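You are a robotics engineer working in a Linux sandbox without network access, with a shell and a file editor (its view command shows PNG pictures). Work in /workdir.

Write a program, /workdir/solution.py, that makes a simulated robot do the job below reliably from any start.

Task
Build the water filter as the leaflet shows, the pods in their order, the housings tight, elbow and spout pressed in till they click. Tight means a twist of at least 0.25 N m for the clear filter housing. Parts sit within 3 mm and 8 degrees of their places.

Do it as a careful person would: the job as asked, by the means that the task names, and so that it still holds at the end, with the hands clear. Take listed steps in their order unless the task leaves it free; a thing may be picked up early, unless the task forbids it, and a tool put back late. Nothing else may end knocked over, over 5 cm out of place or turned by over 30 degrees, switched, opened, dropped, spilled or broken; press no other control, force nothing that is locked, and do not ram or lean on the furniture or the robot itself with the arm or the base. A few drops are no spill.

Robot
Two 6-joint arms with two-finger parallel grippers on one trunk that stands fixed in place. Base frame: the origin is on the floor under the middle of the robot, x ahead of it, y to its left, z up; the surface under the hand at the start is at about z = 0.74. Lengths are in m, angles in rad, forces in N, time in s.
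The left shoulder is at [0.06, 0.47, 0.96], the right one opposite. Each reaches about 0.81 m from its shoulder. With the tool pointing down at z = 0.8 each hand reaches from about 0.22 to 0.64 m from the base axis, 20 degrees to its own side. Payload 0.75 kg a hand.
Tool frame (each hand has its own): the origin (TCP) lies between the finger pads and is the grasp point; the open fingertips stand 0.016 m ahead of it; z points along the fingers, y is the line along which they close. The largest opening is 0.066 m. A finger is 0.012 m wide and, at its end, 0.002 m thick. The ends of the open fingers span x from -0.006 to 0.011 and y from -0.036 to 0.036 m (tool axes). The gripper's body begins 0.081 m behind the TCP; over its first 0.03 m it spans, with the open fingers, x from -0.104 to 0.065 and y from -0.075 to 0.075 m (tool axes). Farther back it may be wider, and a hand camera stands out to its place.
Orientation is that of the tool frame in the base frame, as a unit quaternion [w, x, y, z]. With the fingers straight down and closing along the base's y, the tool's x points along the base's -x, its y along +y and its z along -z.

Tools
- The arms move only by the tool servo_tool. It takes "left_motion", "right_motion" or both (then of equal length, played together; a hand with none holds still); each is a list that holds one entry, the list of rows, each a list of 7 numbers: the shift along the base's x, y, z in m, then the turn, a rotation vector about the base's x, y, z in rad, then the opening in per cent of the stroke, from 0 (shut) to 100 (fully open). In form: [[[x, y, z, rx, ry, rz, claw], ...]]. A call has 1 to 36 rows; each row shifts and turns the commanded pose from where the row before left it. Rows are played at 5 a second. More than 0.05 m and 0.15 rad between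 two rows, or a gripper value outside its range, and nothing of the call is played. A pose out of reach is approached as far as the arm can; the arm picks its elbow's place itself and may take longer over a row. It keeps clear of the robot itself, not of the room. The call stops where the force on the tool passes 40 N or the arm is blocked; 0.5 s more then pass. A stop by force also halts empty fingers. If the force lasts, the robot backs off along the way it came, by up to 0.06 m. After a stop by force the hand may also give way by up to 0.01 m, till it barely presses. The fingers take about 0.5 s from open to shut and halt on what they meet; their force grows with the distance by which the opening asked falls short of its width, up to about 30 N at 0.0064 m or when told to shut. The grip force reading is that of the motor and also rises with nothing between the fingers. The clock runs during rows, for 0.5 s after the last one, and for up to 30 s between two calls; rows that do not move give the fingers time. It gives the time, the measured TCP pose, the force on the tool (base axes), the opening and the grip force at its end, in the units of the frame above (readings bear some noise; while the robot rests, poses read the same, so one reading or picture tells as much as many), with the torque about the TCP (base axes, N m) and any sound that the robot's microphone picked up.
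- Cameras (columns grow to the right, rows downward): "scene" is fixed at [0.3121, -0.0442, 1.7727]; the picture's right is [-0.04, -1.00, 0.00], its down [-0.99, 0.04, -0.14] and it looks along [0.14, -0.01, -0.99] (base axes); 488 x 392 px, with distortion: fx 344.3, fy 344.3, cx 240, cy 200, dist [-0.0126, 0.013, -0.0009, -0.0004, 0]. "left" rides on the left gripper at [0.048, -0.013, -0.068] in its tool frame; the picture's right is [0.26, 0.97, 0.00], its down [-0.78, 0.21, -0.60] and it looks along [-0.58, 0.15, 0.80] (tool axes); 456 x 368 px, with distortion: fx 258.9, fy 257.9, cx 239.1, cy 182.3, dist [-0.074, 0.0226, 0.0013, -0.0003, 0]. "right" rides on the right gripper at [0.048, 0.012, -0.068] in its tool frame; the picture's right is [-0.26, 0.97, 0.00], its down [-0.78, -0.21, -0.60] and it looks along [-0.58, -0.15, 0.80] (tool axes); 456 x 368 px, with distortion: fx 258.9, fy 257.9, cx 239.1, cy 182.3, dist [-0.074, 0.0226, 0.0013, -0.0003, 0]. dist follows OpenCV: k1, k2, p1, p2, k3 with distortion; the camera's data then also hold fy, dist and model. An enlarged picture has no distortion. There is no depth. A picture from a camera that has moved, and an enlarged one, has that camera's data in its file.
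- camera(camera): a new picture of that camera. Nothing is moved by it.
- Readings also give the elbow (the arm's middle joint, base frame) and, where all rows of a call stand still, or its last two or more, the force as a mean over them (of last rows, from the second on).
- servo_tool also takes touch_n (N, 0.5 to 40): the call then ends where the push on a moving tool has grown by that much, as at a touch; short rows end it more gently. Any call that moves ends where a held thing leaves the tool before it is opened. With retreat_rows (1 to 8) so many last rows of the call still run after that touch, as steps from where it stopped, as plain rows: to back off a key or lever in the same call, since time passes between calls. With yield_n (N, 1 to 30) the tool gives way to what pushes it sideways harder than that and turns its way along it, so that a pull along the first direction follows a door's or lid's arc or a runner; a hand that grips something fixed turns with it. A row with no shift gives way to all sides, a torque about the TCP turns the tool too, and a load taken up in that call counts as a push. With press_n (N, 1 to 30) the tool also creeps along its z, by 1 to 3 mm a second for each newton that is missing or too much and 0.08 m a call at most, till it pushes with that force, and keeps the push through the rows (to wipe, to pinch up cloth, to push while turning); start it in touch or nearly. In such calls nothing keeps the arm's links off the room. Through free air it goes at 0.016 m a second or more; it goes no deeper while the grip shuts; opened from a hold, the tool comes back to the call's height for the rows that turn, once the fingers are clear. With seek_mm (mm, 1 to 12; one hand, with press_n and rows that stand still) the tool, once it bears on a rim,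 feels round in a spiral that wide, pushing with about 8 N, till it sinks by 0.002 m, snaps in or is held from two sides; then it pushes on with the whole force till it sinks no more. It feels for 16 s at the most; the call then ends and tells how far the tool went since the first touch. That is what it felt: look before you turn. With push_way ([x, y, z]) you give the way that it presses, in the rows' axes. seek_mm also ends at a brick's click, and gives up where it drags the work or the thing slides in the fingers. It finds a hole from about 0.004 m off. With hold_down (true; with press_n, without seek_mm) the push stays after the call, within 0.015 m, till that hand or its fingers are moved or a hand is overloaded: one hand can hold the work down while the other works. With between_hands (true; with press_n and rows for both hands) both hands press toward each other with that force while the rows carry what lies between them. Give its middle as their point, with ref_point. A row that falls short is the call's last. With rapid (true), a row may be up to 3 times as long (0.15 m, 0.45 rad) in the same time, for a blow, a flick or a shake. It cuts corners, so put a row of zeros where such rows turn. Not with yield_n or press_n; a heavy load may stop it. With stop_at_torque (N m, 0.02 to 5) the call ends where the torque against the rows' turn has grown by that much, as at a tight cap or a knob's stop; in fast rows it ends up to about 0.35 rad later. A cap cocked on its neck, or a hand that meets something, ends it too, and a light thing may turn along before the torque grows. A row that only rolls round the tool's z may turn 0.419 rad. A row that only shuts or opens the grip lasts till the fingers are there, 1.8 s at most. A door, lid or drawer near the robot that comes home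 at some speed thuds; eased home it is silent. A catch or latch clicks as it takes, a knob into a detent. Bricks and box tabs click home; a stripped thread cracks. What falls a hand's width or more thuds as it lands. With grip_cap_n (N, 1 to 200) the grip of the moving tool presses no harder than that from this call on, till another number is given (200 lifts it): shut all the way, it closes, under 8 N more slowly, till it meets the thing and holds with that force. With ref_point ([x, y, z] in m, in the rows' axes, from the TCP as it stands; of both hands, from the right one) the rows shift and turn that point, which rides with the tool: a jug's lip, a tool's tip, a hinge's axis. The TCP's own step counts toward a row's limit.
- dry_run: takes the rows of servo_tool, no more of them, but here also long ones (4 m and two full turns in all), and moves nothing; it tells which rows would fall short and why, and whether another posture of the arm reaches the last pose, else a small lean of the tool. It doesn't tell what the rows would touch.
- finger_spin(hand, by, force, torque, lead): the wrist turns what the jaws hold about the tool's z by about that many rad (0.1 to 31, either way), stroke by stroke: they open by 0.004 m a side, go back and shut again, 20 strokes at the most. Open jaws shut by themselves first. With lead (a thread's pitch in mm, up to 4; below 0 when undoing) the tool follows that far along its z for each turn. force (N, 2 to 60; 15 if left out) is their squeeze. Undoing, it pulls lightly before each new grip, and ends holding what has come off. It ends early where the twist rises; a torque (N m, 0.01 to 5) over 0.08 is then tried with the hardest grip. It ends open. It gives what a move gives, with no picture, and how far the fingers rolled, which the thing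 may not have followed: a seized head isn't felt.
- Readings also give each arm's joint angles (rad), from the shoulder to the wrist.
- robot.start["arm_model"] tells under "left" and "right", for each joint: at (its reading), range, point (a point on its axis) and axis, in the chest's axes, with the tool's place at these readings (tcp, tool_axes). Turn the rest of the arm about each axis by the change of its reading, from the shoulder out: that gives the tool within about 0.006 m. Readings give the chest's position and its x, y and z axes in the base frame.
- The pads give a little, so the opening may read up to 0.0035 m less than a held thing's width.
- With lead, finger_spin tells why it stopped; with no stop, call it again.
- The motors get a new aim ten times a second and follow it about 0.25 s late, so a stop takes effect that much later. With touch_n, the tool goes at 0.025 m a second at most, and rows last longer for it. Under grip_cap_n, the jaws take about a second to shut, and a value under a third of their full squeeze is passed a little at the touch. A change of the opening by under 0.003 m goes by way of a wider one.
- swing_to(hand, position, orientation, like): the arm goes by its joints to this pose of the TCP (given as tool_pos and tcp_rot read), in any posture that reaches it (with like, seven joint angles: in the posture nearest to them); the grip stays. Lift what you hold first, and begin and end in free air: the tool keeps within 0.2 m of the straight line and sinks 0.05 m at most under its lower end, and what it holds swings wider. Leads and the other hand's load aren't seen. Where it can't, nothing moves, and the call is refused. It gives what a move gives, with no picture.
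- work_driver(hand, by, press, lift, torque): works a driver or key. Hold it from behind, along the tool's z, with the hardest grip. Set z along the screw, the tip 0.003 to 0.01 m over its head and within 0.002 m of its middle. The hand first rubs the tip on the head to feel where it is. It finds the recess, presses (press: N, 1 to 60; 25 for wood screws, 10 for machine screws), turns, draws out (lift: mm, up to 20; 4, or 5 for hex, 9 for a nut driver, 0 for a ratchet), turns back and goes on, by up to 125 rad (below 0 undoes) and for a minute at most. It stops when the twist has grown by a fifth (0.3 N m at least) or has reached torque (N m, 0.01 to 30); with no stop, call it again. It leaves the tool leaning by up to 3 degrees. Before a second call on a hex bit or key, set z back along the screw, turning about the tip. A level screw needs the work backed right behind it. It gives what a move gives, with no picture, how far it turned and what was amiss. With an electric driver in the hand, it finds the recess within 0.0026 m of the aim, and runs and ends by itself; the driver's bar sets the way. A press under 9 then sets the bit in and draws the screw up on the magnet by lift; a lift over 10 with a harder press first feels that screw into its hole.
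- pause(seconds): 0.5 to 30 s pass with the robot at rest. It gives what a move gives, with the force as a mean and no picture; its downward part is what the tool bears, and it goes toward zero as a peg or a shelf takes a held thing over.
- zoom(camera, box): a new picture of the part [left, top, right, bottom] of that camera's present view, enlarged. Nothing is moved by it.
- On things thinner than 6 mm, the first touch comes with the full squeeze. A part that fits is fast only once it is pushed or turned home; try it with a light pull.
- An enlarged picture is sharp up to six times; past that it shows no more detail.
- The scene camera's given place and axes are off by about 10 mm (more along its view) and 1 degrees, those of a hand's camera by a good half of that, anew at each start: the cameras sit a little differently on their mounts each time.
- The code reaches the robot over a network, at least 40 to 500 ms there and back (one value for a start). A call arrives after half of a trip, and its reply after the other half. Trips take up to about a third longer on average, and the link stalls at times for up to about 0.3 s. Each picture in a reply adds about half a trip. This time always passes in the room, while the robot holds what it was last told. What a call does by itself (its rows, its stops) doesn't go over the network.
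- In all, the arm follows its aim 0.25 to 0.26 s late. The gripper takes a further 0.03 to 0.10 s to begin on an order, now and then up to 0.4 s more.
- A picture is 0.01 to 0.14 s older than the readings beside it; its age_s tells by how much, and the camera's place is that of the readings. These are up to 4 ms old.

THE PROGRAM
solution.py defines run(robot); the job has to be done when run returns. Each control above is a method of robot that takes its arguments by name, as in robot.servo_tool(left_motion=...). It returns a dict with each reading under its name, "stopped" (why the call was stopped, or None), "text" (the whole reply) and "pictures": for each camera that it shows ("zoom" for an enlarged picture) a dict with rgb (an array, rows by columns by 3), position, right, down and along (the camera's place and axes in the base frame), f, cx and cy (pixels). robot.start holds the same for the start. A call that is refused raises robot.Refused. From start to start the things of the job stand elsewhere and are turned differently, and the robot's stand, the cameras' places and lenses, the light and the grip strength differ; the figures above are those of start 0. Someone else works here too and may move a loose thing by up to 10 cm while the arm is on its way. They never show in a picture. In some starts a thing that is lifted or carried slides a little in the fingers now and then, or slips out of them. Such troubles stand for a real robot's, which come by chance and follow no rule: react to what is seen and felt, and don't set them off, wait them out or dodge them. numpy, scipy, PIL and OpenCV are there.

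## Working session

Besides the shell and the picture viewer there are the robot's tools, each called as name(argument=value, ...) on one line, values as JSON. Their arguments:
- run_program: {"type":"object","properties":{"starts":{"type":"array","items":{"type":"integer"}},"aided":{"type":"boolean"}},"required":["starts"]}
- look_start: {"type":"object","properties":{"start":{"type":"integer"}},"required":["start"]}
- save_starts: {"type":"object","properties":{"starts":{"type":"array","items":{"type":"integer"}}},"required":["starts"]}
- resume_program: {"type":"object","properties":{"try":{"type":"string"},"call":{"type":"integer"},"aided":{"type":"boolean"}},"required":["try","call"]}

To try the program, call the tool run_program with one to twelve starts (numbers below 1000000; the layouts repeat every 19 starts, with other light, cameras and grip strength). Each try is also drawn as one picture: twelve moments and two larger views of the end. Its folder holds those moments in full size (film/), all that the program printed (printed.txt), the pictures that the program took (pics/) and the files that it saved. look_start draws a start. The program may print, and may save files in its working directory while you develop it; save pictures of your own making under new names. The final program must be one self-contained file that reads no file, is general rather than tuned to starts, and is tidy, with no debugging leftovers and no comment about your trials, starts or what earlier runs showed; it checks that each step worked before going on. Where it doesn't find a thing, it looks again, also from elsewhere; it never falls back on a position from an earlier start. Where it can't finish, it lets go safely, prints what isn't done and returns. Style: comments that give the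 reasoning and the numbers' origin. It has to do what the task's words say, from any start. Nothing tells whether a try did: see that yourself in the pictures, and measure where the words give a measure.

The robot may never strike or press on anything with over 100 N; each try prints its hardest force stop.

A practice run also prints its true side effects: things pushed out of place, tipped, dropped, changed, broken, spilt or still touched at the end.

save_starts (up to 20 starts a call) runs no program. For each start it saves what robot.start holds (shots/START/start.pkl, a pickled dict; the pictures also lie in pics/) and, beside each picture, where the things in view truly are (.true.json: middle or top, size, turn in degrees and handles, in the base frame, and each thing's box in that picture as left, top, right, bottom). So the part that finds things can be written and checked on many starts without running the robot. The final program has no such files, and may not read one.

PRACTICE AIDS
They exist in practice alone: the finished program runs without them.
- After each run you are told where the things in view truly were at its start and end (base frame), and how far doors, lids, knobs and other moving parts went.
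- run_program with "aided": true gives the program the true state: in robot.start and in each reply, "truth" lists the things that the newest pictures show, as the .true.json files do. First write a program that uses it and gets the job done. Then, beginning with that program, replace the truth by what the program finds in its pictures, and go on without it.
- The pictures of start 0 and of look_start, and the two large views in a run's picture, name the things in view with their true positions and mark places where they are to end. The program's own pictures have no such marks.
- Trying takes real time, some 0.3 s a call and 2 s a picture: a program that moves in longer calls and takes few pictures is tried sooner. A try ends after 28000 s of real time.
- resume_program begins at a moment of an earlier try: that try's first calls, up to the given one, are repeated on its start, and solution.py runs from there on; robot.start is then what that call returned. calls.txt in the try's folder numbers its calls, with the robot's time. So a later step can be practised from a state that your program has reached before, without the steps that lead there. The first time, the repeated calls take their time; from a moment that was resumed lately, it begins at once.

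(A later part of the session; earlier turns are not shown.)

```bash
cd /workdir && cat parts/70_hand.py
```

```text
# ---------------------------------------------------------------- what one hand can do
# For the calibration: bearing from the shoulder (degrees outward), reach, height,
# the spot along the plate that is looked at, and the roll. They spread all six joints.
OUTLOOKS = ((-10, 0.47, 0.98, 0.09, -25), (-30, 0.33, 1.03, 0.06, 25), (-45, 0.48, 1.03, 0.04, 50),
            (-65, 0.5, 0.99, 0.0, 15), (-55, 0.36, 0.99, 0.06, -30), (-38, 0.54, 0.98, 0.09, -40),
            (-22, 0.54, 0.98, 0.11, -55), (-28, 0.52, 0.97, 0.06, 0), (-10, 0.52, 1.0, 0.09, 15))
HOVER = 7 * MM
PITCH, SCREWED = 2 * MM, 6.6 * MM    # a housing sinks that far with each turn, and in all
THREAD = 1.4 * SCREWED / PITCH * 2 * np.pi
TIGHT = 0.33            # N m: a third more than the task asks


class Hand:
    def __init__(self, world, arm):
        self.world, self.arm, self.eye = world, arm, world.eyes[arm]
        self.other = next(eye for eye in world.eyes.values() if eye is not self.eye)
        self.part = self.hold = self.width = None    # what it holds, its pose in the tool's frame and its width

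    def obstacles(self, *but):
        return self.world.things(self.part, *but) + self.other.arm.bodies()

    def travel(self, q):
        load = apply(self.hold, self.part.shape.surface) if self.part else np.zeros((0, 3))
        self.arm.play(self.arm.tour(route(self.arm, q, self.obstacles(), load)))

    def park(self):
        """Stands out of the scene camera's way, with the plate in view between the open fingers."""
        arm, plate = self.arm, self.world.plate
        place = np.array([0.33, 0.44 * arm.sign - 0.01, 1.0])
        x, y, _ = (plate.T[:3, 3] if plate else 0.55 * X) - place
        q = arm.joints(shift(place) @ leaning(np.arctan2(y, x), 42 * DEG))
        arm.opening = STROKE
        if plate and norm(q - arm.goal) > 0.1:
            self.travel(q)
        if arm.adrift:
            arm.swing(q)
        arm.trim = np.zeros(6)

    def look_out(self, bearing, reach, height, aside, roll):
        arm = self.arm
        place = arm.shoulder * (1 - Z) + apply(turn(Z, bearing * DEG * arm.sign), reach * X) + height * Z
        x, y, z = apply(self.world.plate.T, aside * arm.sign * Y) - place
        tilt = np.arctan2(np.hypot(x, y), -z) - 14 * DEG
        arm.play(arm.tour(arm.follow([shift(place) @ leaning(np.arctan2(y, x), tilt, roll * DEG * arm.sign)])))

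    def calibrate(self):
        arm, world, shots = self.arm, self.world, []
        for outlook in (None, *OUTLOOKS):
            if outlook:
                self.look_out(*outlook)
            shots.append((arm.q, self.eye.snap(), world.blockers(self.eye)))
        if self.eye.calibrate(shots, world.landmarks(), world.things()) > 2:
            raise Setback(f"the {arm.side} arm's pictures disagree")

    # -- looking

    def views(self, *points):
        """This hand's view; if points over the plate are given, also the other hand's enlarged view of them."""
        views = [self.world.view(self.eye)]
        if points:
            views.append(self.world.view(self.other, around(*points, points[0] * (1 - Z) + PLATE_TOP * Z)))
        return views

    def study(self, views, *freedoms):
        """Fits the free things to the views, and with two views also the plate; gives the first one's share."""
        world, things = self.world, [freedom.subject for freedom in freedoms]
        if len(views) == 1:
            return fit(freedoms, things, views, world.things())[0]
        base, others = world.assembly()
        frames = [Freedom(base, 2 * MM, (0.004, 0.004, 0.012)), world.askew(views[1])]
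        for frame, view in zip(frames, views):
            if fit([frame], [base], [view], others)[0] < 0.35:     # too little of it is in sight
                frame.use(np.zeros(6))
        if freedoms:
            fit(freedoms, things, views, [base, *others])
        shares = fit([*frames, *freedoms], [*things, base], views, others, roam=False)
        if shares[-1] < 0.25:
            raise Setback("the base plate is not where it was")
        before, world.plate.T = world.plate.T, base.T
        world.carry_along(world.plate, before, things)
        return shares[0]

    def slippage(self, scale=1):
        """How the held part may have moved: along the pads, and about the line between them."""
        tool = self.arm.tool()
        self.part.T = tool @ self.hold
        return Freedom(self.part, scale * np.array([2, 0.8, 2]) * MM, scale * np.array([0.02, 0.06, 0.03]),
                       tool @ shift(PAD + 0.01 * Z))

    def study_load(self, views):
        if self.empty():
            raise Setback(f"the {self.part.shape.name} has slipped out")
        if self.study(views, self.slippage()) < 0.5 and self.study(views, self.slippage(4)) < 0.33:
            raise Setback(f"the {self.part.shape.name} is not as it was taken")
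        self.hold = inv(self.arm.tool()) @ self.part.T

    def empty(self):
        return self.part is None or self.arm.width < 0.5 * self.width

    # -- taking up and letting go

    def reach_for(self, part, site, choice, by_plate=False):
        """Brings the open fingers round the part, going by what the hand's camera shows of it, or of the plate."""
        arm = self.arm
        expected = part.T = site.part.T
        arm.opening, site.part = site.grasps.openings[choice], part
        self.travel(arm.follow([site.stops(choice)[1]])[0])
        lies_flat = np.abs(np.abs(part.shape.rests) - part.tilt).min() < 0.01 and not part.holder
        for _ in range(3):
            at, back, _ = site.stops(choice)
            arm.settle(back, at, 1.3 * MM, 3)
            if by_plate:
                self.study(self.views(part.middle))
            else:
                part.T = expected
                freedom = Freedom(part, 3 * MM, (0.015, 0.015, 0.08) if lies_flat else 0.08, shift(part.anchor))
                if self.study(self.views(), freedom) < 0.38:
                    part.T = expected
                    raise Setback(f"the {part.shape.name} is not where it was")
            if norm((site.stops(choice)[0] - at)[:3, 3]) < 2.2 * MM:
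                break
        self.advance(site.stops(choice)[0])

    def advance(self, T, speed=0.07):
        """Slides to T, and makes up for what the arm stays short."""
        arm = self.arm
        way = unit((T - arm.tool(arm.goal))[:3, 3])
        arm.slide(T, speed)
        short = (T - arm.tool())[:3, 3] @ way
        if short > 1.3 * MM:
            arm.slide(shift(min(short, 4 * MM) * way) @ T)

    def grasp(self, part, width):
        arm = self.arm
        arm.grip(0)
        if not -4.5 * MM < arm.width - width < 2.5 * MM:     # the pads give, so the opening reads less
            raise Setback(f"the fingers did not get the {part.shape.name}")
        self.part, self.hold, self.width = part, inv(arm.tool()) @ part.T, width

    def pick(self, part, site, choice):
        self.reach_for(part, site, choice)
        self.grasp(part, site.grasps.widths[choice])
        part.holder = None
        self.arm.slide(shift(site.rise * Z) @ self.arm.tool(self.arm.goal))
        self.study_load(self.views())

    def grasps(self):
        return present_grasps(self.part.shape, self.hold, self.width)

    def release(self, holder=None):
        """Takes any push off the part, opens and draws back."""
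        arm, part, grasps, tool = self.arm, self.part, self.grasps(), self.arm.tool()
        part.T, part.holder = tool @ self.hold, holder
        if norm((arm.tool(arm.goal) - tool)[:3, 3]) > 4.5 * MM:
            arm.slide(tool)
        self.part = None
        self.world.seen.pop(part, None)
        arm.grip(grasps.openings[0])
        arm.slide(drawn_back(arm.tool(arm.goal), grasps.backs[0]), 0.08)

    def withdraw(self):
        """Gets the fingers away from whatever they are at."""
        arm = self.arm
        if gaps(apply(arm.tool(), finger_points(arm.width)[0]), self.world.things(), 0.02).min() < 0.015:
            arm.grip(max(arm.opening, arm.width + 0.018))
            arm.slide(drawn_back(arm.tool(arm.goal), 0.045))

    def upright_at(self, T):
        """The tool pose that has the held part at T, up to a turn about the axis of a round one."""
        if not self.part.shape.pointed:
            now = self.arm.tool(self.arm.goal) @ self.hold
            T = pose(rot(arc(now[:3, 2], T[:3, 2])) @ now[:3, :3], T[:3, 3])
        return T @ inv(self.hold)

    def carry(self, sites):
        """Takes the held part to just above the best of the sites; gives its pose there."""
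        move = best_site(sites)
        if move is NO_MOVE:
            raise Setback(f"the {self.part.shape.name} cannot be put there as it is held")
        at, _, lifted = move.sites[0].stops(move.choices[0])
        self.travel(self.arm.follow([lifted])[0])
        return at @ self.hold

    def set_down(self, T):
        part = self.part
        self.study_load(self.views())
        self.arm.settle(self.upright_at(shift(0.012 * Z) @ T), within=2 * MM, tries=2)
        self.arm.slide(self.upright_at(shift(-MM * Z) @ T), 0.03)
        self.release()
        if self.study(self.views(), Freedom(part, 3 * MM, 0.07, shift(part.anchor))) < 0.35:
            self.world.lose(part)

    # -- putting into place

    def insert(self, seat, yaw):
        """Lowers the held part onto its seat and lets go."""
        arm, part = self.arm, self.part
        depth = min(seat.depth - seat.drop, 9 * MM)
        if seat.over:
            self.line_up(seat.over, yaw, 1.8 * MM)
        for _ in range(4):
            self.line_up(seat, yaw, 1.1 * MM)
            inside = self.upright_at(shift(-depth * Z) @ seat.mouth(yaw))
            if part.shape is RING:
                self.hook(inside)
            else:
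                self.advance(inside, 0.035)
            if self.entered(seat, depth):
                break
            arm.slide(shift(0.018 * Z) @ arm.tool(arm.goal))
        else:
            raise Setback(f"the {part.shape.name} does not go in")
        if seat.depth - seat.drop > depth + MM:
            if seat.core:   # the tube leans in its hole: stand it up first, or it would bind
                arm.slide(self.upright_at(shift((seat.depth - depth - 4 * MM) * Z) @ seat.foot(yaw)))
            self.advance(self.upright_at(shift(seat.drop * Z) @ seat.foot(yaw)), 0.05)
            if norm((arm.tool() @ self.hold - seat.foot())[:2, 3]) > 7 * MM:
                raise Setback(f"the {part.shape.name} has gone astray")
        self.release(self.world.plate)

    def line_up(self, seat, yaw, within):
        """Holds the part just over the mouth, by what both hands' cameras see of the two."""
        arm, part = self.arm, self.part
        if seat.core and seat.core.kind is TUBE:
            self.stand_aside(shift(0.014 * Z) @ seat.mouth())
        for attempt in range(5):
            views = self.views(seat.mouth()[:3, 3], (arm.tool() @ self.hold)[:3, 3])
            self.study_load(views)
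            if seat.core and not attempt:
                fit([seat.core.play()], [seat.core.part], views, self.world.things())
            miss = (part.T - seat.mouth())[:3, 3]
            if attempt and norm(miss[:2]) < within * attempt ** 0.3 and part.tilt < 3 * DEG and miss[2] > MM:
                return
            arm.settle(self.upright_at(shift(HOVER * Z) @ seat.mouth(yaw)), within=within, tries=4)

    def stand_aside(self, T):
        """Holds the part 4 cm short of T and as far to the side, so that the camera can see past it."""
        arm, tool = self.arm, self.upright_at(T)
        back, side = -unit((tool @ self.eye.mount)[:3, 2] * (1 - Z)), arm.sign * unit(tool[:3, 1] * (1 - Z))
        for way in (back + side, side, back - side, -side):
            q = arm.joints(shift(0.04 * way) @ tool)
            if np.all((q > EASY_LOW) & (q < EASY_HIGH) & (np.abs(q - arm.goal) < 0.8)):
                if gaps(arm_points(arm, q[None], arm.width)[0], self.obstacles()).min() > 6 * MM:
                    return arm.slide(arm.tool(q), 0.1)

    def hook(self, T):
        """Slips the ring over its boss, ending with the tool at T.

        Lowered level, a ring that is a millimetre off swivels between the pads and hangs on the rim.
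        So its near side is dipped and drawn against the boss, which lets the far side pass.
        """
        centre, ahead = apply(T @ self.hold, RING.middle), unit(np.cross(T[:3, 1], Z))
        for forward, up, dip in ((-3.5, 15, 10), (-3.5, 6, 10), (3, 6, 10), (2, 0, 0)):     # mm, mm, degrees
            dipped = swivel(T, centre, dip * DEG * np.cross(ahead, Z))
            self.arm.slide(shift(MM * (forward * ahead + up * Z)) @ dipped, 0.035)

    def entered(self, seat, depth):
        """Whether the part has passed the mouth; if it sits on the rim, it is first stirred a little."""
        arm, part = self.arm, self.part

        def inside():
            return (seat.mouth() - arm.tool() @ self.hold)[2, 3] > 0.5 * depth
        if not inside():
            centre = arm.tool(arm.goal)
            arm.play(arm.follow([*(shift(4 * MM * spokes(1, 0.5)) @ centre), centre]))
        self.study_load(self.views(seat.mouth()[:3, 3]))
        return inside() and part.tilt < 11 * DEG and norm((part.T - seat.mouth())[:2, 3]) < 6 * MM

    def twist(self, angle, about, step, **options):
        """Turns the tool about the upright line through a point, step radians a row."""
        start = self.arm.tool(self.arm.goal)
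        rows = int(abs(angle) / step) + 2
        self.arm.play(self.arm.follow(swivel(start, about, np.outer(np.arange(1, rows + 1) / rows, angle * Z))), **options)

    def screw(self, part, move, angle, slack):
        """Turns a housing stroke by stroke, till two strokes running have ended at the torque.

        slack is how far it surely runs free. Past that the strokes are slow, since a stop comes late.
        """
        arm, site, choice, turned, stops = self.arm, move.sites[0], move.choices[0], 0, 0
        self.reach_for(part, site, choice, by_plate=True)
        start, axis = site.stops(choice)[0], part.middle
        while turned < THREAD:
            self.grasp(part, site.grasps.widths[choice])
            try:
                self.twist(angle, axis, 0.13 if turned - angle < slack and not stops else 0.05, stop_at_torque=TIGHT)
                stops = 0
            except Stopped:
                if "torque" not in str(arm.reply["stopped"]):
                    raise
                stops += 1
            stroke = abs(step_between(start, arm.tool())[5])
            if stops > 1 and stroke < 25 * DEG:
                return self.release(self.world.plate)
            turned, self.part, arm.opening = turned + max(stroke, 25 * DEG), None, STROKE
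            way_back = np.outer(np.linspace(-stroke, 0, int(stroke / 0.14) + 2), Z)
            arm.play([arm.goal, arm.goal, *arm.follow(swivel(start, axis, way_back))])
            if norm((arm.tool() - start)[:3, 3] * (1, 1, 0.5)) > 2.2 * MM:
                arm.settle(start, swivel(start, axis, -0.1 * angle * Z), 1.5 * MM, 2)
        raise Setback("the housing does not get tight")

    def press(self):
        """Pushes straight down, harder and harder, till the held part is heard to snap in."""
        arm = self.arm
        rest, give = arm.aim, -arm.jacobian(arm.q)[2] / STIFFNESS
        for force in (3, 6, 9, 12, 15):     # it takes about 6 N, and the pads slide at about 15
            arm.send(np.linspace(arm.aim, rest + force * give, 4)[1:])
            heard = any(sound in arm.reply["text"].partition("heard:")[2] for sound in ("snap", "click"))
            if heard:
                break
        arm.send(np.linspace(arm.aim, rest, 4)[1:])
        return heard
```

```bash
cd /workdir && cat parts/80_job.py
```

```text
# ---------------------------------------------------------------- the job
REGRIP = 6      # what setting a part down and taking it up anew adds to a plan's cost


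class Seat:
    """Where a part belongs.

    In mm: its place along the plate, the height of its foot when home and when it starts to
    enter, and how far above home the fingers let go. core is the seat of the part that it is
    centred on; over is a seat that it has to pass on its way down.
    """

    def __init__(self, plate, kind, y, foot, mouth, drop, core=None, over=None):
        self.plate, self.kind, self.y, self.core, self.over = plate, kind, y, core, over
        self.home, self.depth, self.drop = shift(MM * (y * Y + foot * Z)), (mouth - foot) * MM, drop * MM
        self.part = None

    def __str__(self):
        return self.kind.name + (f" at station {STATIONS.index(self.y) + 1}" if self.y in STATIONS else "")

    def foot(self, yaw=0.0):
        return self.plate.T @ self.home @ turn(Z, yaw)

    def mouth(self, yaw=0.0):
        T = self.foot(yaw) @ shift(self.depth * Z)
        if self.core:
            T[:2, 3] = apply(self.core.part.T, self.core.kind.length * Z)[:2]
        return T

    def play(self):
        """How the part that sits here may be off: a tube leans by up to 4 degrees, and what is on it follows."""
        self.part.T = self.foot()
        return Freedom(self.part, 0.4 * MM, (0.035, 0.035, 0)) if self.kind is TUBE else flat(self.part, 1.5 * MM, 0)

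    def yaw(self, part):
        M = inv(self.foot()) @ part.T
        return np.arctan2(M[1, 0], M[0, 0]) * self.kind.pointed

    def height(self, part):
        return apply(inv(self.foot()), part.T[:3, 3])[2]

    def holds(self, part, low=-2.2 * MM, high=2.2 * MM):
        """Whether the part stands here, inside the task's 3 mm and 8 degrees."""
        aside = norm((part.T - self.foot())[:2, 3])
        return aside < 2.7 * MM and low < self.height(part) < high and part.tilt < 6.5 * DEG


def leaflet_seats(plate):
    """All seats in the leaflet's order."""
    rings = [Seat(plate, RING, y, 0, BOSS, 5.5) for y in STATIONS]      # the fingertips reach below a ring
    tubes = [Seat(plate, TUBE, y, 0, BOSS, 1) for y in STATIONS]
    cartridges = [Seat(plate, kind, tube.y, BOSS, 103, 0.5, tube) for kind, tube in zip(CARTRIDGES, tubes)]
    pods = [Seat(plate, kind, STATIONS[2], BOSS + 20 * k, 103, 0.5, tubes[2]) for k, kind in enumerate(PODS)]
    caps = [Seat(plate, CAP, top.y, BOSS + 80, 103, 0.5, top) for top in (*cartridges, pods[-1])]
    # A housing's home here is where it lands on the thread. The middle one is turned while there is most room.
    housings = [Seat(plate, HOUSING, caps[k].y, 10.3, BOSS, -0.5, over=caps[k]) for k in (1, 0, 2)]
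    fittings = [Seat(plate, kind, y, -STEM, 0, 4) for kind, y in zip((ELBOW, SPOUT), PORTS)]
    return rings + tubes + cartridges + pods + caps + housings + fittings


class Job:
    def __init__(self, robot):
        arms = [Arm(robot, side) for side in ("left", "right")]
        self.world = World(robot, arms)
        self.hands = [Hand(self.world, arm) for arm in arms]
        self.seats = []

    def persist(self, step, *arguments, tries=6):
        """Does a step; after a setback it frees the hands and has another go."""
        for left in range(tries)[::-1]:
            try:
                self.free_hands()
                return step(*arguments)
            except Setback as setback:
                print(f"setback: {setback}")
                if not left:
                    raise

    def free_hands(self):
        for hand in self.hands:
            if hand.part and hand.empty():
                self.world.lose(hand.part)
                hand.part = None
            if hand.part and hand.part.holder:
                hand.release(hand.part.holder)
            elif hand.part:
                hand.part.T = hand.arm.tool() @ hand.hold
                hand.arm.slide(shift(headroom(hand.part, hand.obstacles()) * Z) @ hand.arm.tool())
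                hand.set_down(hand.carry(self.ways_down(hand, self.rests(hand.part))))
            hand.withdraw()
            hand.park()

    def get_ready(self):
        self.world.take_stock()
        self.seats = leaflet_seats(self.world.plate)

    # -- choosing moves

    def places(self, part, targets=None, without=(), added=()):
        """For each target (a pose of the part and its extra cost; else where it lies), both hands' sites."""
        if targets is None:
            ends = [part.T] + [swivel(part.T, part.middle, np.pi * part.T[:3, 0])] * part.shape.two_ended
            spins = [0] if part.shape.pointed else [0, 3.3, 6.7]     # these fill the gaps between the grips' bearings
            targets = [(T @ turn(Z, spin * DEG), 0) for T in ends for spin in spins]
        obstacles = [[*hand.obstacles(part, *without), *added] for hand in self.hands]
        return [[Site(hand, Thing(part.shape, T), all_grasps(part.shape), things, extra)
                 for hand, things in zip(self.hands, obstacles)] for T, extra in targets]

    def access(self, part, **changes):
        """The cost of the easiest grasp of the part where it lies."""
        return best_site(sum(self.places(part, **changes), [])).cost

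    def ways_down(self, hand, targets):
        grasps, obstacles = hand.grasps(), hand.obstacles()
        return [Site(hand, Thing(hand.part.shape, T), grasps, obstacles, extra) for T, extra in targets]

    def rests(self, part):
        """Free poses on the board for a part that has to change hands or be taken another way."""
        world, kind, targets = self.world, part.shape, []
        things = [thing for thing in world.things(part) if thing.shape not in (BOARD, TABLE)]
        loose = [other for other in world.parts if other is not part and not other.holder]
        spots = apply(world.board.T, grid(np.arange(-0.14, 0.05, 0.02), np.arange(-0.32, 0.33, 0.02), [0]))
        for tilt in kind.rests:
            lying = abs(np.sin(tilt)) > 0.01
            for yaw in np.arange(0, 360, 30 if lying else 360) * DEG:
                poses = shift(spots) @ resting(kind, turn(Z, yaw) @ turn(X, tilt))
                points = apply(poses, kind.surface[::4])
                room, elbow_room = (gaps(points.reshape(-1, 3), group, reach).reshape(len(poses), -1).min(1)
                                    for group, reach in ((things, 0.04), (loose, 0.1)))
                room = np.minimum(room, (BOARD.high - np.abs(apply(inv(world.board.T), points)))[..., :2].min((1, 2)))
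                costs = np.where(room > 0.012, REGRIP + 2 * lying + 60 * (0.04 - room) + 30 * (0.1 - elbow_room), np.inf)
                targets += [(poses[k], costs[k]) for k in peaks(-costs, spots, 0.05, 30)]
        return targets

    @staticmethod
    def goals(seat):
        """A fitting may go in pointing any way, since it can be turned in its port."""
        yaws = np.arange(-180, 180, 20) * DEG if seat.kind.pointed else [0]
        return [(shift(seat.drop * Z) @ seat.foot(yaw), 3 * abs(yaw)) for yaw in yaws]

    def plan(self, part, seats, direct=True):
        """The next move on the part's way to one of the seats, and whether it ends there."""
        start, goal = self.places(part), self.places(part, [goal for seat in seats for goal in self.goals(seat)])
        straight = best_chain([start, goal]) if direct else NO_MOVE
        if straight.cost < 2.5 * REGRIP:
            return straight, True
        rests = self.places(part, self.rests(part))
        move = min(straight, best_chain([start, rests, goal]), key=lambda move: move.cost)
        if move is NO_MOVE:
            move = best_chain([start, rests, rests, goal])
        return move, move is straight and move is not NO_MOVE

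    def candidates(self, seat):
        """The parts that could fill a seat; like parts go to their seats in the order they lie from left to right."""
        parts = [part for part in self.world.parts if part.shape is seat.kind and not part.done]
        rank = sum(other.kind is seat.kind and not other.part and other.y < seat.y for other in self.seats)
        ys = sorted(part.middle[1] for part in parts)[:rank + 1]
        return sorted(parts, key=lambda part: abs(part.middle[1] - ys[-1]) + 0.1 * part.middle[0])

    def stroke(self, part, angle):
        """The best grasp for turning a standing part toward that angle, and how far it gets."""
        turns, best = np.linspace(0, angle, int(abs(angle) / (20 * DEG)) + 2), (np.inf, NO_MOVE, 0)
        for hand in self.hands:
            obstacles = hand.obstacles(part)
            sites = [Site(hand, Thing(part.shape, part.T @ turn(Z, yaw)), all_grasps(part.shape), obstacles, rise=0)
                     for yaw in turns]
            for count in range(2, len(turns) + 1):
                move = best_move(sites[:count], rigid=True)
                best = min(best, ((move.cost / count + 2) / (count - 1), move, turns[count - 1]), key=lambda way: way[0])
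        if best[1] is NO_MOVE:
            raise Setback(f"there is no room to turn the {part.shape.name}")
        return best[1:]

    # -- the steps

    def relay(self, part, move):
        """Lays the part on the board where the move ends, or else as near as its hold allows."""
        hand, target = move.sites[0].hand, move.sites[1].part
        hand.pick(part, move.sites[0], move.choices[0])
        hand.set_down(hand.carry(self.ways_down(hand, [(target.T, 0)])))
        hand.park()

    def move_aside(self, part):
        move, _ = self.plan(part, [seat for seat in self.seats if seat.kind is part.shape and not seat.part], direct=False)
        if move is not NO_MOVE:
            self.relay(part, move)

    def uncover(self, part):
        """Moves a neighbour aside if that makes the part much easier to get at."""
        saving = self.access(part) - 2 * REGRIP
        for other in self.world.parts:
            if saving > 0 and other is not part and not other.holder and norm(other.middle - part.middle) < 0.16:
                if self.access(part, without=[other]) + self.access(other) < saving:
                    return self.move_aside(other)

    def fetch_early(self):
        """Brings to the front what would be hard to get at behind the growing filter."""
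        self.world.survey()
        kinds = [seat.kind for seat in self.seats]
        for part in sorted((part for part in self.world.parts if not part.holder), key=self.access):
            earlier = self.seats[:kinds.index(part.shape) + kinds.count(part.shape) - 1]
            used = [other for other in self.world.parts if other.shape in kinds[:kinds.index(part.shape)]]
            later = self.access(part, without=used, added=[Thing(seat.kind, seat.foot()) for seat in earlier])
            if later > REGRIP:
                if later > 2 * REGRIP:
                    self.uncover(part)
                if self.access(part) + REGRIP < later:
                    self.move_aside(part)

    def occupant(self, seat):
        """The part that is at the seat, freshly measured; one that is missing may have dropped onto it."""
        world, T = self.world, seat.foot()
        for part in [part for part in world.parts if part.shape is seat.kind and not part.done]:
            if norm((part.T - T)[:2, 3]) < 0.015:
                world.lose(part)
                T = part.T
        part = Part(seat.kind, T, world.plate)
        if seat.kind in world.missing and world.inspect(part):
            world.add(part)
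            return part

    def look_round(self):
        """Searches for what is missing from other sides."""
        views = []
        for hand in self.hands:
            for outlook in OUTLOOKS[::3]:
                hand.look_out(*outlook)
                views += hand.views()
            hand.park()
        self.world.survey(views)

    def bring(self, seat):
        """Gets a part to stand in the seat."""
        for _ in range(7):
            self.free_hands()
            there = self.occupant(seat)
            if there and seat.holds(there, low=-2.2 * MM - SCREWED * (seat.kind is HOUSING)):
                return there
            self.world.survey()
            if not self.candidates(seat):
                self.look_round()
            for part in [there] if there else self.candidates(seat):
                self.uncover(part)
                move, direct = self.plan(part, [seat])
                if move is not NO_MOVE:
                    break
            else:
                raise Setback(f"no {seat.kind.name} is within reach")
            if direct:
                hand = move.sites[0].hand
                hand.pick(part, move.sites[0], move.choices[0])
                part.T = hand.carry(self.ways_down(hand, self.goals(seat)))
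                hand.insert(seat, seat.yaw(part))
            else:
                self.relay(part, move)
        raise Setback(f"the {seat} does not sit right")

    def screw_on(self, seat, part):
        height = seat.height(part)
        part.T = seat.foot() @ shift(height * Z)
        move, angle = self.stroke(part, -159 * DEG)
        move.sites[0].hand.screw(part, move, angle, (min(height, 0) + SCREWED - MM) / PITCH * 2 * np.pi)
        self.free_hands()
        part.T = seat.foot() @ shift(-0.7 * SCREWED * Z)
        if not (self.world.inspect(part) and seat.holds(part, -SCREWED - 2.5 * MM, -SCREWED + 1.8 * MM)):
            raise Setback(f"the {seat} is stuck short of its ring")

    def snap_in(self, seat, part):
        """Turns a fitting in its port till it points at the robot, and presses it home."""
        for _ in range(6):
            # The long spout has to swing round on the side away from the housings.
            outward = np.sign(seat.y) * np.pi / 2 * (seat.kind is SPOUT)
            wanted = wrap(-seat.yaw(part) - outward) + outward
            move, angle = self.stroke(part, wanted)
            hand = move.sites[0].hand
            for other in self.hands:
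                if other is not hand:
                    other.park()
            hand.reach_for(part, move.sites[0], move.choices[0])
            hand.grasp(part, move.sites[0].grasps.widths[move.choices[0]])
            hand.twist(angle, part.T[:3, 3], 0.1)
            for _ in range(3 * (angle == wanted)):
                hand.study_load(hand.views(part.anchor, part.middle))
                if abs(seat.yaw(part)) < 2.5 * DEG:
                    snapped = hand.press()
                    hand.release(self.world.plate)
                    self.free_hands()
                    if snapped and self.world.inspect(part) and seat.holds(part) and abs(seat.yaw(part)) < 6 * DEG:
                        return
                    raise Setback(f"the {seat} has not clicked home")
                hand.twist(-seat.yaw(part), part.T[:3, 3], 0.03)
            hand.release(self.world.plate)
        raise Setback(f"the {seat} does not turn")

    def fill(self, seat):
        part = self.bring(seat)
        if seat.kind is HOUSING:
            self.free_hands()
            self.screw_on(seat, part)
        elif seat.kind.pointed:
            self.snap_in(seat, part)
        seat.part, part.done, part.T = part, True, seat.foot() @ shift(-SCREWED * (seat.kind is HOUSING) * Z)

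    def build(self):
        self.persist(self.get_ready)
        for hand in self.hands:
            self.persist(hand.calibrate)
        self.persist(self.world.survey)
        self.persist(self.fetch_early)
        for seat in self.seats:
            self.persist(self.fill, seat)


def run(robot):
    job = Job(robot)
    try:
        job.build()
    except Setback:
        print("not done:", ", ".join(str(seat) for seat in job.seats if not seat.part) or "the whole job")
    try:
        job.persist(job.free_hands)
    except Setback:
        print("not done: getting the hands clear")
```

```bash
cd /workdir && cat parts/30_vision.py parts/40_arm.py
```

```text
# ---------------------------------------------------------------- pictures
# A picture is boiled down to its edge points, each with its direction and the colour
# on its inner side. Things are found by laying their edges onto those.
BINS = 16        # directions that the coarse search tells apart
SKEW = 7.0       # pixels that one radian between two edges' directions is worth


def sample(image, places):
    """The image at places (column, row) between its pixels."""
    padded = np.resize(places.astype(np.float32), (len(places) // 512 + 1, 512, 2))
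    values = cv2.remap(image, padded, None, cv2.INTER_LINEAR, borderMode=cv2.BORDER_REPLICATE)
    return values.reshape((-1,) + image.shape[2:])[:len(places)]


def edge_points(picture):
    """Sight line (at depth 1), normal, strength and the colours behind each edge point."""
    rgb = cv2.GaussianBlur(np.asarray(picture["rgb"], np.float32), (0, 0), 0.8)
    dx, dy = (cv2.Scharr(np.sqrt(rgb + 10), -1, *order) for order in ((1, 0), (0, 1)))
    a, b = (dx * dx - dy * dy).sum(2), 2 * (dx * dy).sum(2)
    slope = np.sqrt(np.hypot(a, b))
    grain = 3.2 * np.quantile(slope[::3, ::3], 0.4) + 0.6
    rows, columns = np.nonzero(slope[3:-3, 3:-3] > 0.7 * grain) + np.array([[3], [3]])
    angle = 0.5 * np.arctan2(*(cv2.GaussianBlur(m, (0, 0), 0.8)[rows, columns] for m in (b, a)))
    place, normal = np.stack([columns, rows], 1), np.stack([np.cos(angle), np.sin(angle)], 1)
    before, here, after = sample(slope, place - normal), slope[rows, columns], sample(slope, place + normal)
    peak = (here > before) & (here >= after)
    normal, here = normal[peak], here[peak]
    place = place[peak] + normal * (0.5 * (before - after)[peak] / ((before + after)[peak] - 2 * here))[:, None]
    place, normal = np.vstack([place, place]), np.vstack([normal, -normal])
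    lens = np.array([[picture["f"], 0, picture["cx"] - 0.5],
                     [0, picture.get("fy", picture["f"]), picture["cy"] - 0.5], [0, 0, 1]])
    height, width = slope.shape
    border = [(3, height / 2), (width - 4, height / 2), (width / 2, 3), (width / 2, height - 4)]
    sight = cv2.undistortPoints(np.vstack([place, border])[:, None], lens,
                                np.array(picture.get("dist", np.zeros(5)), float))[:, 0]
    strength = np.tile(1 / (1 + (grain / here) ** 3), 2)
    return sight[:-4], normal, strength, sample(rgb, place - 2 * normal), sight[-4:]


def whitest(pictures):
    """The colour that a camera gives to white: that of the plate and the leaflet."""
    rgb = np.concatenate([np.reshape(p["rgb"], (-1, 3))[::7] for p in pictures]).astype(float)
    level = rgb.min(1)
    return rgb[(level >= np.quantile(level, 0.95)) & (level <= np.quantile(level, 0.99))].mean(0)


def told_pose(picture):
    U, _, Vt = np.linalg.svd(np.array([picture[axis] for axis in ("right", "down", "along")], float).T)
    return pose(U @ Vt, picture["position"])


def direction_bin(normal):
    return np.rint(np.arctan2(normal[..., 1], normal[..., 0]) * (BINS / 2 / np.pi)).astype(np.int32) % BINS


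def remembered(method):
    def recall(self, *key):
        if key not in self.memo:
            self.memo[key] = method(self, *key)
        return self.memo[key]
    return recall


class View:
    """The edges in one or more pictures taken from the pose T, and the things that may block the sight."""

    def __init__(self, pictures, T, white, blockers):
        self.pictures, self.T, self.blockers, self.f = pictures, T, blockers, pictures[0]["f"]
        sight, self.normal, self.strength, rgb, border = map(np.concatenate, zip(*map(edge_points, pictures)))
        self.place, self.low, self.high = self.f * sight, self.f * border.min(0), self.f * border.max(0)
        self.hsv = cv2.cvtColor((rgb / white).astype(np.float32)[None], cv2.COLOR_RGB2HSV)[0].T
        self.memo = {}

    def news(self, earlier):
        """This view without the edges that an earlier one from the same place had too."""
        new = copy(self)
        apart = earlier.tinted(0)[0].query(np.c_[self.place * earlier.f / self.f, SKEW * self.normal])[0]
        new.strength, new.memo = self.strength * (apart > 1.6), {}
        return new

    @remembered
    def tinted(self, colour):
        """The edge points that bound that colour: a search tree over place and direction, and their weights."""
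        hue, tolerance, *ranges = list(COLOURS.values())[colour]
        weight = self.strength * np.clip(1.8 - np.abs((self.hsv[0] - hue + 180) % 360 - 180) / tolerance, 0, 1)
        for value, low, high in zip(self.hsv[1:], ranges[::2], ranges[1::2]):
            weight = weight * np.clip(0.5 + np.minimum(value - low, high - value) / 0.14, 0, 1)
        keep = weight > 0.2
        points = np.vstack([np.hstack([self.place, SKEW * self.normal])[keep], [0, 0, SKEW, 0]])
        return cKDTree(points, balanced_tree=False), np.append(weight[keep], 0)

    @remembered
    def response(self, colour, cell):
        """By direction, row and column of cells that many pixels wide: is such an edge about?"""
        tree, weight = self.tinted(colour)
        size = ((self.high - self.low) / cell).astype(int) + 1
        column, row = np.clip((tree.data[:, :2] - self.low) / cell, 0, size - 1).astype(int).T
        table = np.zeros((BINS, size[1], size[0]), np.uint8)
        order = np.argsort(weight)
        table[direction_bin(tree.data[order, 2:]), row[order], column[order]] = 127 * weight[order]
        table = np.maximum(table, np.maximum(np.roll(table, 1, 0), np.roll(table, -1, 0)) // 4 * 3)
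        cross = cv2.getStructuringElement(cv2.MORPH_CROSS, (3, 3))
        table = np.stack([plane // 2 + cv2.dilate(plane, cross) // 2 + cv2.dilate(plane, None) for plane in table])
        # Where edges run every way, as in print, a hit means little.
        table -= np.minimum(table, np.minimum(np.roll(table, BINS // 4, 0), np.roll(table, -BINS // 4, 0)) // 2)
        table[:, [0, -1]] = table[:, :, [0, -1]] = 0
        return table

    def hidden(self, points, things, own=None):
        """Walks from each point toward the camera and tells whether it runs into something."""
        steps = 0.012 * (1.07 ** np.arange(1, 30) - 1)
        steps = np.r_[steps, np.arange(0.08, min(0.95, norm(self.T[:3, 3] - points).max(initial=0)), 0.009)]
        sight = self.T[:3, 3] - points
        walked = np.minimum(steps, norm(sight)[:, None] - 0.02)
        walk = (points[:, None] + walked[..., None] * unit(sight)[:, None]).reshape(-1, 3)
        # What a thing rests on or sits against must not hide the edge where they meet.
        leeway = np.minimum(0.15 * walked.ravel() - 3 * MM, 1.0 * MM)
        blocked = np.zeros(len(walk), bool)
        for thing, index, distance in nearby(walk, things, MM, opaque=True):
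            blocked[index] |= distance < (-0.15 * MM if thing is own else leeway[index])
        return blocked.reshape(walked.shape).any(1)


class Outline:
    """Evenly spread samples of the edges that a view should show of a thing."""

    def __init__(self, thing, view, others=(), most=260):
        self.thing, self.view = thing, view
        self.edges, self.colours = thing.shape.edges(apply(inv(thing.T), view.T[:3, 3]))
        place, normal, depth = self.project()
        inside = np.flatnonzero(np.all((place > view.low) & (place < view.high), 1) & (depth > 0.03))
        for cell in 3 * 1.3 ** np.arange(14):
            key = np.c_[place // cell, direction_bin(normal) // 4, self.colours] @ [1e7, 1e3, 1e2, 1]
            keep = inside[np.unique(key[inside], return_index=True)[1]]
            if len(keep) <= most:
                break
        blockers = {thing, *others, *view.blockers} if others else {thing}
        keep = keep[~view.hidden(apply(thing.T, self.edges[keep, 0]), blockers, thing)]
        self.edges, self.colours = self.edges[keep], self.colours[keep]

    def pixels(self, M):
        """Columns, rows and depths of the samples, for poses M in the camera's frame."""
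        points = np.c_[self.edges[:, 0], np.ones(len(self.edges))].T.astype(np.float32)
        x, y, z = (M[..., row, :].astype(np.float32) @ points for row in range(3))
        z = np.maximum(z, 0.01)
        return x / z * np.float32(self.view.f), y / z * np.float32(self.view.f), z

    def project(self):
        """Pixel, outward normal and depth of each sample."""
        M = inv(self.view.T) @ self.thing.T
        *place, depth = self.pixels(M)
        way, out = (v[:2] - v[2] * place / self.view.f for v in M[:3, :3] @ self.edges[:, 1:].transpose(1, 2, 0))
        side = np.sign(way[1] * out[0] - way[0] * out[1])
        return np.stack(place, 1), unit(np.stack([side * way[1], -side * way[0]], 1)), depth

    def coarse(self, M, cell):
        """For each of these like poses, about how many samples lie near a fitting edge."""
        columns, rows, _ = self.pixels(M)
        bins, total = direction_bin(self.project()[1]), np.zeros(len(M))
        for colour in set(self.colours):
            table, own = self.view.response(colour, cell), self.colours == colour
            index = bins[own]
            for values, low, size in zip((rows, columns), self.view.low[::-1], table.shape[1:]):
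                index = index * size + np.clip((values[:, own] - float(low)) / cell, 0, size - 1).astype(np.int32)
            total += table.take(index).sum(1) / 254
        return total

    def match(self, slack=1.0):
        """Each sample's weight as a match, its distance from that edge, and how that grows with a push."""
        place, normal, depth = self.project()
        # The shapes are good to about 0.4 mm, the edge points to about a pixel.
        tolerance = np.hypot(1.3, 0.4 * MM * self.view.f / depth)
        weight, miss = np.zeros((2, len(place)))
        for colour in set(self.colours):
            (tree, weights), own = self.view.tinted(colour), self.colours == colour
            index = tree.query(np.c_[place[own], SKEW * normal[own]])[1]
            gap, skew = place[own] - tree.data[index, :2], normal[own] - tree.data[index, 2:] / SKEW
            miss[own] = np.sum(gap * normal[own], 1)
            apart = np.hypot(miss[own], 0.4 * norm(gap)) / (slack * tolerance[own])
            weight[own] = weights[index] * np.exp(-0.5 * (apart ** 2 + (norm(skew) / 0.4) ** 2))
        slope = np.c_[self.view.f * normal, -np.sum(normal * place, 1)] / depth[:, None] @ self.view.T[:3, :3].T
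        return weight, miss / tolerance, slope / tolerance[:, None]


class Freedom:
    """How far a thing or a view may be from where it is taken to be.

    The spreads (m, rad) hold along the axes of frame, and the turns are about its origin.
    """

    def __init__(self, subject, shifts, turns, frame=None):
        self.subject, self.start = subject, subject.T
        self.frame = shift(subject.T[:3, 3]) if frame is None else frame
        self.spread = np.r_[np.broadcast_to(shifts, 3), np.broadcast_to(turns, 3)]
        self.used = np.zeros(6)     # in units of the spreads
        self.knowledge = np.eye(6)  # inverse covariance of that

    def pose(self, used):
        return self.frame @ nudged(np.eye(4), used * self.spread) @ inv(self.frame) @ self.start

    def use(self, used):
        self.used, self.subject.T = used, self.pose(used)

    def effect(self, outline, slope):
        """How the misses of an outline change with each of the six."""
        sign = (self.subject is outline.thing) - (self.subject is outline.view)
        pivot = apply(self.frame, self.used[:3] * self.spread[:3])
        lever = apply(outline.thing.T, outline.edges[:, 0]) - pivot
        R = self.frame[:3, :3]
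        return sign * np.c_[slope @ R, np.cross(lever, slope) @ R] * self.spread

    def roam(self, outlines, trials=900):
        """Tries poses all over the spread, then ever closer round the best of them, and refines the last few."""
        outlines = [o for o in outlines if self.subject in (o.thing, o.view) and len(o.edges)]
        if not outlines:
            return

        def seen_at(outline, used):
            T = self.pose(used)
            return inv(outline.view.T) @ T if self.subject is outline.thing else inv(T) @ outline.thing.T
        moved = [np.stack(o.pixels(seen_at(o, self.used + np.eye(7, 6)))[:2], -1) for o in outlines]
        blur = [norm(np.median(norm(places[:6] - places[6]), 1)) for places in moved]
        motion = np.hstack([(places[:6] - places[6]).reshape(6, -1) for places in moved])
        metric = np.linalg.qr(motion.T, "r").T / np.sqrt(motion.shape[1] / 2)    # turns a change into pixels
        dice, best, width = np.random.default_rng(0), self.used[None], 1.3
        while width * max(blur) > 3:
            tried = best[np.arange(trials) % len(best)] + width * dice.normal(size=(trials, 6)) * (self.spread > 0)
            tried = np.vstack([best, tried])
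            score = sum(o.coarse(seen_at(o, tried), 2 ** round(np.log2(max(2, pixels * width / 6))))
                        for o, pixels in zip(outlines, blur))
            score = score / sum(len(o.edges) for o in outlines) - 0.003 * np.sum(tried ** 2, 1)
            best, width = tried[peaks(score, tried @ metric, max(2, 0.2 * width * max(blur)), 12)], 0.5 * width
        outcomes = []
        for start in [self.used, *best[:4]]:
            self.use(start)
            refine([self], outlines, (2.5, 1.7, 1.2))
            outcomes.append((sum(o.match()[0].sum() for o in outlines) - 0.3 * self.used @ self.used, self.used))
        self.use(max(outcomes, key=lambda pair: pair[0])[1])


def peaks(scores, places, apart, most):
    """The numbers of the best scores whose places are that far apart."""
    scores, found = np.array(scores, float), []
    while len(found) < most and scores.max() > -np.inf:
        found.append(scores.argmax())
        scores[norm(places - places[found[-1]]) < apart] = -np.inf
    return found


def flat(thing, spread, swing):
    """The freedom of something that can only slide and turn on the table."""
    return Freedom(thing, (spread, spread, 0), (0, 0, swing), shift(thing.middle))


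def refine(freedoms, outlines, slacks):
    """Gauss-Newton steps on the edges' misses, with ever less slack in matching them."""
    for slack in slacks:
        used = np.concatenate([freedom.used for freedom in freedoms])
        knowledge, pull = np.eye(len(used)), used.copy()
        for outline in outlines:
            weight, miss, slope = outline.match(slack)
            J = np.hstack([freedom.effect(outline, slope) for freedom in freedoms])
            knowledge += J.T * weight @ J
            pull += J.T @ (weight * miss)
        for k, (freedom, new) in enumerate(zip(freedoms, (used - np.linalg.solve(knowledge, pull)).reshape(-1, 6))):
            freedom.use(new)
            freedom.knowledge = knowledge[6 * k:6 * k + 6, 6 * k:6 * k + 6]


def fit(freedoms, things, views, others=(), roam=True):
    """Moves what is free till the things' edges lie on those in the views.

    Gives, for each thing, the share of its edges that were found.
    """
    def outlines(most):
        return [Outline(thing, view, [*things, *others], most) for thing in things for view in views]
    if roam:
        rough = outlines(160)
        for freedom in freedoms:
            freedom.roam(rough)
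    fine = outlines(300)
    refine(freedoms, fine, (1.7, 1.3, 1, 1) if roam else (2.5, 2, 1.5, 1.2, 1, 1))
    found = {thing: np.concatenate([o.match()[0] for o in fine if o.thing is thing]) for thing in things}
    return [found[thing].sum() / (len(found[thing]) + 6) for thing in things]
# ---------------------------------------------------------------- arms
# Link lengths and joint ranges are those of robot.start["arm_model"], cut down to elbow up
# and wrist bent down; the shoulder sags a little past its range. The joints turn about
# z, y, y, z, y, z, and with all at zero the arm points straight up.
UPPER_ARM = np.array([0.05955, 0.0, 0.3])
FOREARM, HAND = 0.3, 0.1998
JOINT_LOW = np.array([-3.054, -1.815, 0.3, -3.054, 0.07, -3.054])
JOINT_HIGH = np.array([3.054, 1.24, 3.106, 3.054, 2.199, 3.054])
# How far a joint trails its command because of friction, and how far the shoulder
# and the elbow droop per metre of overhang (rad; command minus reading in free air).
FRICTION = np.array([4, 14, 9, 3, 3, 4]) * 1e-3
DROOP = np.array([0, 36, 22, 0, 0, 0]) * 1e-3
STIFFNESS = np.array([100, 210, 300, 78, 80, 40])    # N m for each radian that a joint is kept from its aim
STROKE = 0.066
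LINK = Shape("link", [drum(40, -30, 320)], 0.04)


class Stopped(Setback):
    """The robot ended a move early."""


class Arm:
    """One arm: its geometry, the errors of its readings, and moves that allow for friction.

    Joint vectors are always in terms of the readings; poses are true ones.
    """

    def __init__(self, robot, side):
        self.robot, self.side = robot, side
        self.sign = 1 if side == "left" else -1
        self.palm = PALMS[side == "right"]
        self.shoulder = np.array([0.06, 0.47 * self.sign, 0.96])
        self.mirror = np.array([-1, 1, 1, -1, 1, -1]) if side == "left" else np.ones(6)
        self.base_error, self.joint_error = np.zeros(3), np.zeros(6)
        self.take_readings(robot.start)
        self.aim = self.q.copy()      # what the motors were last told
        self.goal = self.q.copy()     # where that was meant to bring the joints
        self.drag = np.zeros(6)       # the way each joint last moved, -1 to 1
        self.trim = np.zeros(6)       # learnt remainder between aim and goal
        self.opening = STROKE
        self.adrift = True            # rows are relative, so after a stop the aim is known only roughly

    def take_readings(self, reply):
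        def get(name):
            return np.array(reply[f"{self.side}_{name}"], float)
        # Angles come rounded to 1 mrad, the tool's place to 0.1 mm: merge the two.
        q = np.delete(get("joint angles"), 2) * self.mirror
        told = pose(Rotation.from_quat(np.roll(get("tcp_rot"), -1)).as_matrix(), get("tool_pos"))
        weight = np.repeat([5.0, 0.6], 3)
        J = self.jacobian(q) * weight[:, None]
        miss = step_between(self.links(q)[2], told) * weight
        self.q = q + np.linalg.solve(J.T @ J + np.eye(6), J.T @ miss)
        self.width, self.torque, self.force = float(get("grip_width")), get("wrist_torque"), get("ft_force")
        self.reply = reply

    def links(self, q):
        """Elbow, wrist and tool pose of a faultless arm."""
        q = np.moveaxis(np.asarray(q, float), -1, 0)
        elbow = shift(self.shoulder) @ turn(Z, q[0]) @ turn(Y, q[1]) @ shift(UPPER_ARM)
        wrist = elbow @ turn(Y, q[2]) @ shift(FOREARM * Z)
        tool = wrist @ turn(Z, q[3]) @ turn(Y, q[4]) @ turn(Z, q[5]) @ shift(HAND * Z)
        return elbow[..., :3, 3], wrist[..., :3, 3], tool

    def jacobian(self, q):
        return step_between(self.links(q)[2], self.links(q + 1e-5 * np.eye(6))[2]).T / 1e-5

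    def tool(self, q=None):
        return shift(self.base_error) @ self.links((self.q if q is None else q) + self.joint_error)[2]

    def joints(self, T):
        """The readings at which the tool is at T, elbow up and wrist bent down; NaN out of reach."""
        x, y, z = np.moveaxis(T[..., :3, 3] - HAND * T[..., :3, 2] - self.shoulder - self.base_error, -1, 0)
        upper, kink = norm(UPPER_ARM), np.arctan2(UPPER_ARM[0], UPPER_ARM[2])
        cosine = (x * x + y * y + z * z - upper ** 2 - FOREARM ** 2) / (2 * upper * FOREARM)
        bend = np.arccos(np.clip(cosine, -1, 1))
        q1, q3 = np.arctan2(y, x), bend + kink
        q2 = (np.arctan2(np.hypot(x, y), z) - kink
              - np.arctan2(FOREARM * np.sin(bend), upper + FOREARM * np.cos(bend)))
        M = inv(turn(Z, q1) @ turn(Y, q2 + q3)) @ T
        q4, q6 = np.arctan2(M[..., 1, 2], M[..., 0, 2]), np.arctan2(M[..., 2, 1], -M[..., 2, 0])
        q = np.stack([q1, q2, q3, q4, np.arccos(np.clip(M[..., 2, 2], -1, 1)), q6], -1)
        return np.where((np.abs(cosine) < 1)[..., None], wrap(q - self.joint_error), np.nan)

    def follow(self, poses):
        """The joint path through the poses."""
        path = self.joints(np.asarray(poses))
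        if not np.all((path > JOINT_LOW) & (path < JOINT_HIGH)) or np.abs(np.diff(path, axis=0)).max(initial=0) > 1:
            raise Setback("out of reach")
        return path

    def bodies(self):
        """The fingers, the palm and the two long links as they stand."""
        elbow, wrist, tool = self.links(self.q + self.joint_error)
        things = [Thing(finger, tool @ shift(side * self.width / 2 * Y)) for finger, side in zip(FINGERS, (1, -1))]
        things += [Thing(self.palm, tool), *(Thing(LINK, along(end - elbow, elbow)) for end in (wrist, self.shoulder))]
        return [Thing(thing.shape, shift(self.base_error) @ thing.T) for thing in things]

    def send(self, aims, **options):
        """Plays joint aims as rows."""
        poses = self.links(np.vstack([self.aim, aims]))[2]
        rows = []
        for step in step_between(poses[:-1], poses[1:]):
            parts = int(max(norm(step[:3]) / 0.049, norm(step[3:]) / 0.148)) + 1
            rows += [[*(step / parts).tolist(), float(100 * self.opening / STROKE)]] * parts
        for first in range(0, len(rows), 36):
            motion = {f"{self.side}_motion": [rows[first:first + 36]]}
            self.take_readings(self.robot.servo_tool(**motion, **options))
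            if self.reply["stopped"]:
                break
        self.aim = aims[-1]
        if self.reply["stopped"] or np.abs(self.q - self.aim).max() > 0.25:
            self.aim, self.goal, self.adrift = self.lead(self.q), self.q, True     # the robot holds it where it is
            raise Stopped(f"the {self.side} arm stopped: {self.reply['stopped'] or 'it fell short'}")

    def lead(self, q):
        """The aim that brings the joints to q."""
        elbow, _, tool = self.links(q)
        centre = apply(tool, -0.1 * Z)
        overhang = np.array([0, norm((centre - self.shoulder)[:2]), norm((centre - elbow)[:2]), 0, 0, 0])
        return q - DROOP * overhang + FRICTION * self.drag + self.trim

    def play(self, path, **options):
        aims = []
        for q in path:
            self.drag = np.clip(self.drag + (q - self.goal) / 1.5e-3, -1, 1)
            self.goal = q
            aims.append(self.lead(q))
        self.send(np.array(aims), **options)

    def swing(self, q):
        """Goes to q by an absolute order, which makes the aim known again."""
        self.drag, self.trim = np.clip(self.drag + (q - self.q) / 0.02, -1, 1), np.zeros(6)
        aim = self.lead(q)
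        T = self.links(aim)[2]
        try:
            self.take_readings(self.robot.swing_to(
                hand=self.side, position=T[:3, 3].tolist(), like=np.insert(aim * self.mirror, 2, 0).tolist(),
                orientation=np.roll(Rotation.from_matrix(T[:3, :3]).as_quat(), 1).tolist()))
        except self.robot.Refused as refusal:
            raise Setback(f"swing refused: {refusal}")
        self.aim, self.goal, self.adrift = aim, q, False

    def line(self, T, speed):
        """The joint path that takes the tool straight to T at about that speed (m/s)."""
        start = self.tool(self.goal)
        step = step_between(start, T)
        rows = int(max(norm(step[:3]), 0.12 * norm(step[3:])) * 5 / speed) + 2
        return self.follow(nudged(start, np.outer(eased(rows), step)))

    def tour(self, stops):
        """The joint path that goes straight in joint space from stop to stop, as fast as rows may."""
        legs = []
        for a, b in zip([self.goal, *stops], stops):
            poses = self.tool(np.linspace(a, b, 5))
            steps = step_between(poses[:-1], poses[1:])
            rows = 1.6 * max(norm(steps[:, :3]).sum() / 0.049, norm(steps[:, 3:]).sum() / 0.148, norm(b - a) / 0.3)
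            legs.append(a + np.outer(eased(int(rows) + 2), b - a))
        return np.vstack(legs)

    def slide(self, T, speed=0.06, **options):
        self.play(self.line(T, speed), **options)

    def settle(self, T, onward=None, within=1.0 * MM, tries=5):
        """Brings the tool to T in free air, ready to go on to another pose, or else straight down.

        Friction is repeatable only if every joint arrives from a known side, so each
        try backs off by a few millimetres, comes again and learns what is left over.
        """
        path = self.line(T, 0.1)
        step = np.r_[-Z, 0, 0, 0] if onward is None else step_between(T, onward)
        q, way = path[-1], unit(step[:3])
        rates = np.linalg.lstsq(self.jacobian(q), step, rcond=1e-3)[0]
        run_up = np.where(rates < 0, -1, 1) * np.array([4, 7, 6, 8, 8, 12]) * 1e-3
        path = path - np.outer(eased(len(path)), run_up)
        for done in range(tries):
            self.play([*path, *(q - np.outer([1, 0.7, 0.35, 0, 0], run_up))])
            miss = step_between(self.tool(), T)
            if norm(miss[:3] - 0.7 * (miss[:3] @ way) * way) < within and norm(miss[3:]) < 0.025:
                break
            self.learn(1 / (1 + done))
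            path = [q - run_up]
        self.learn()

    def learn(self, share=1.0):
        """Takes the gap between goal and readings as part of the lead; for free air only."""
        gap = share * (self.goal - self.q)
        self.trim, self.goal = self.trim + gap, self.goal - gap

    def grip(self, opening, **options):
        self.opening = float(np.clip(opening, 0, STROKE))
        self.send(np.array([self.aim] * 2), **options)


def eased(rows):
    """Fractions of a move, row by row, that start and end gently."""
    t = np.arange(1, rows + 1) / rows
    return t - 0.6 * np.sin(2 * np.pi * t) / (2 * np.pi)
```

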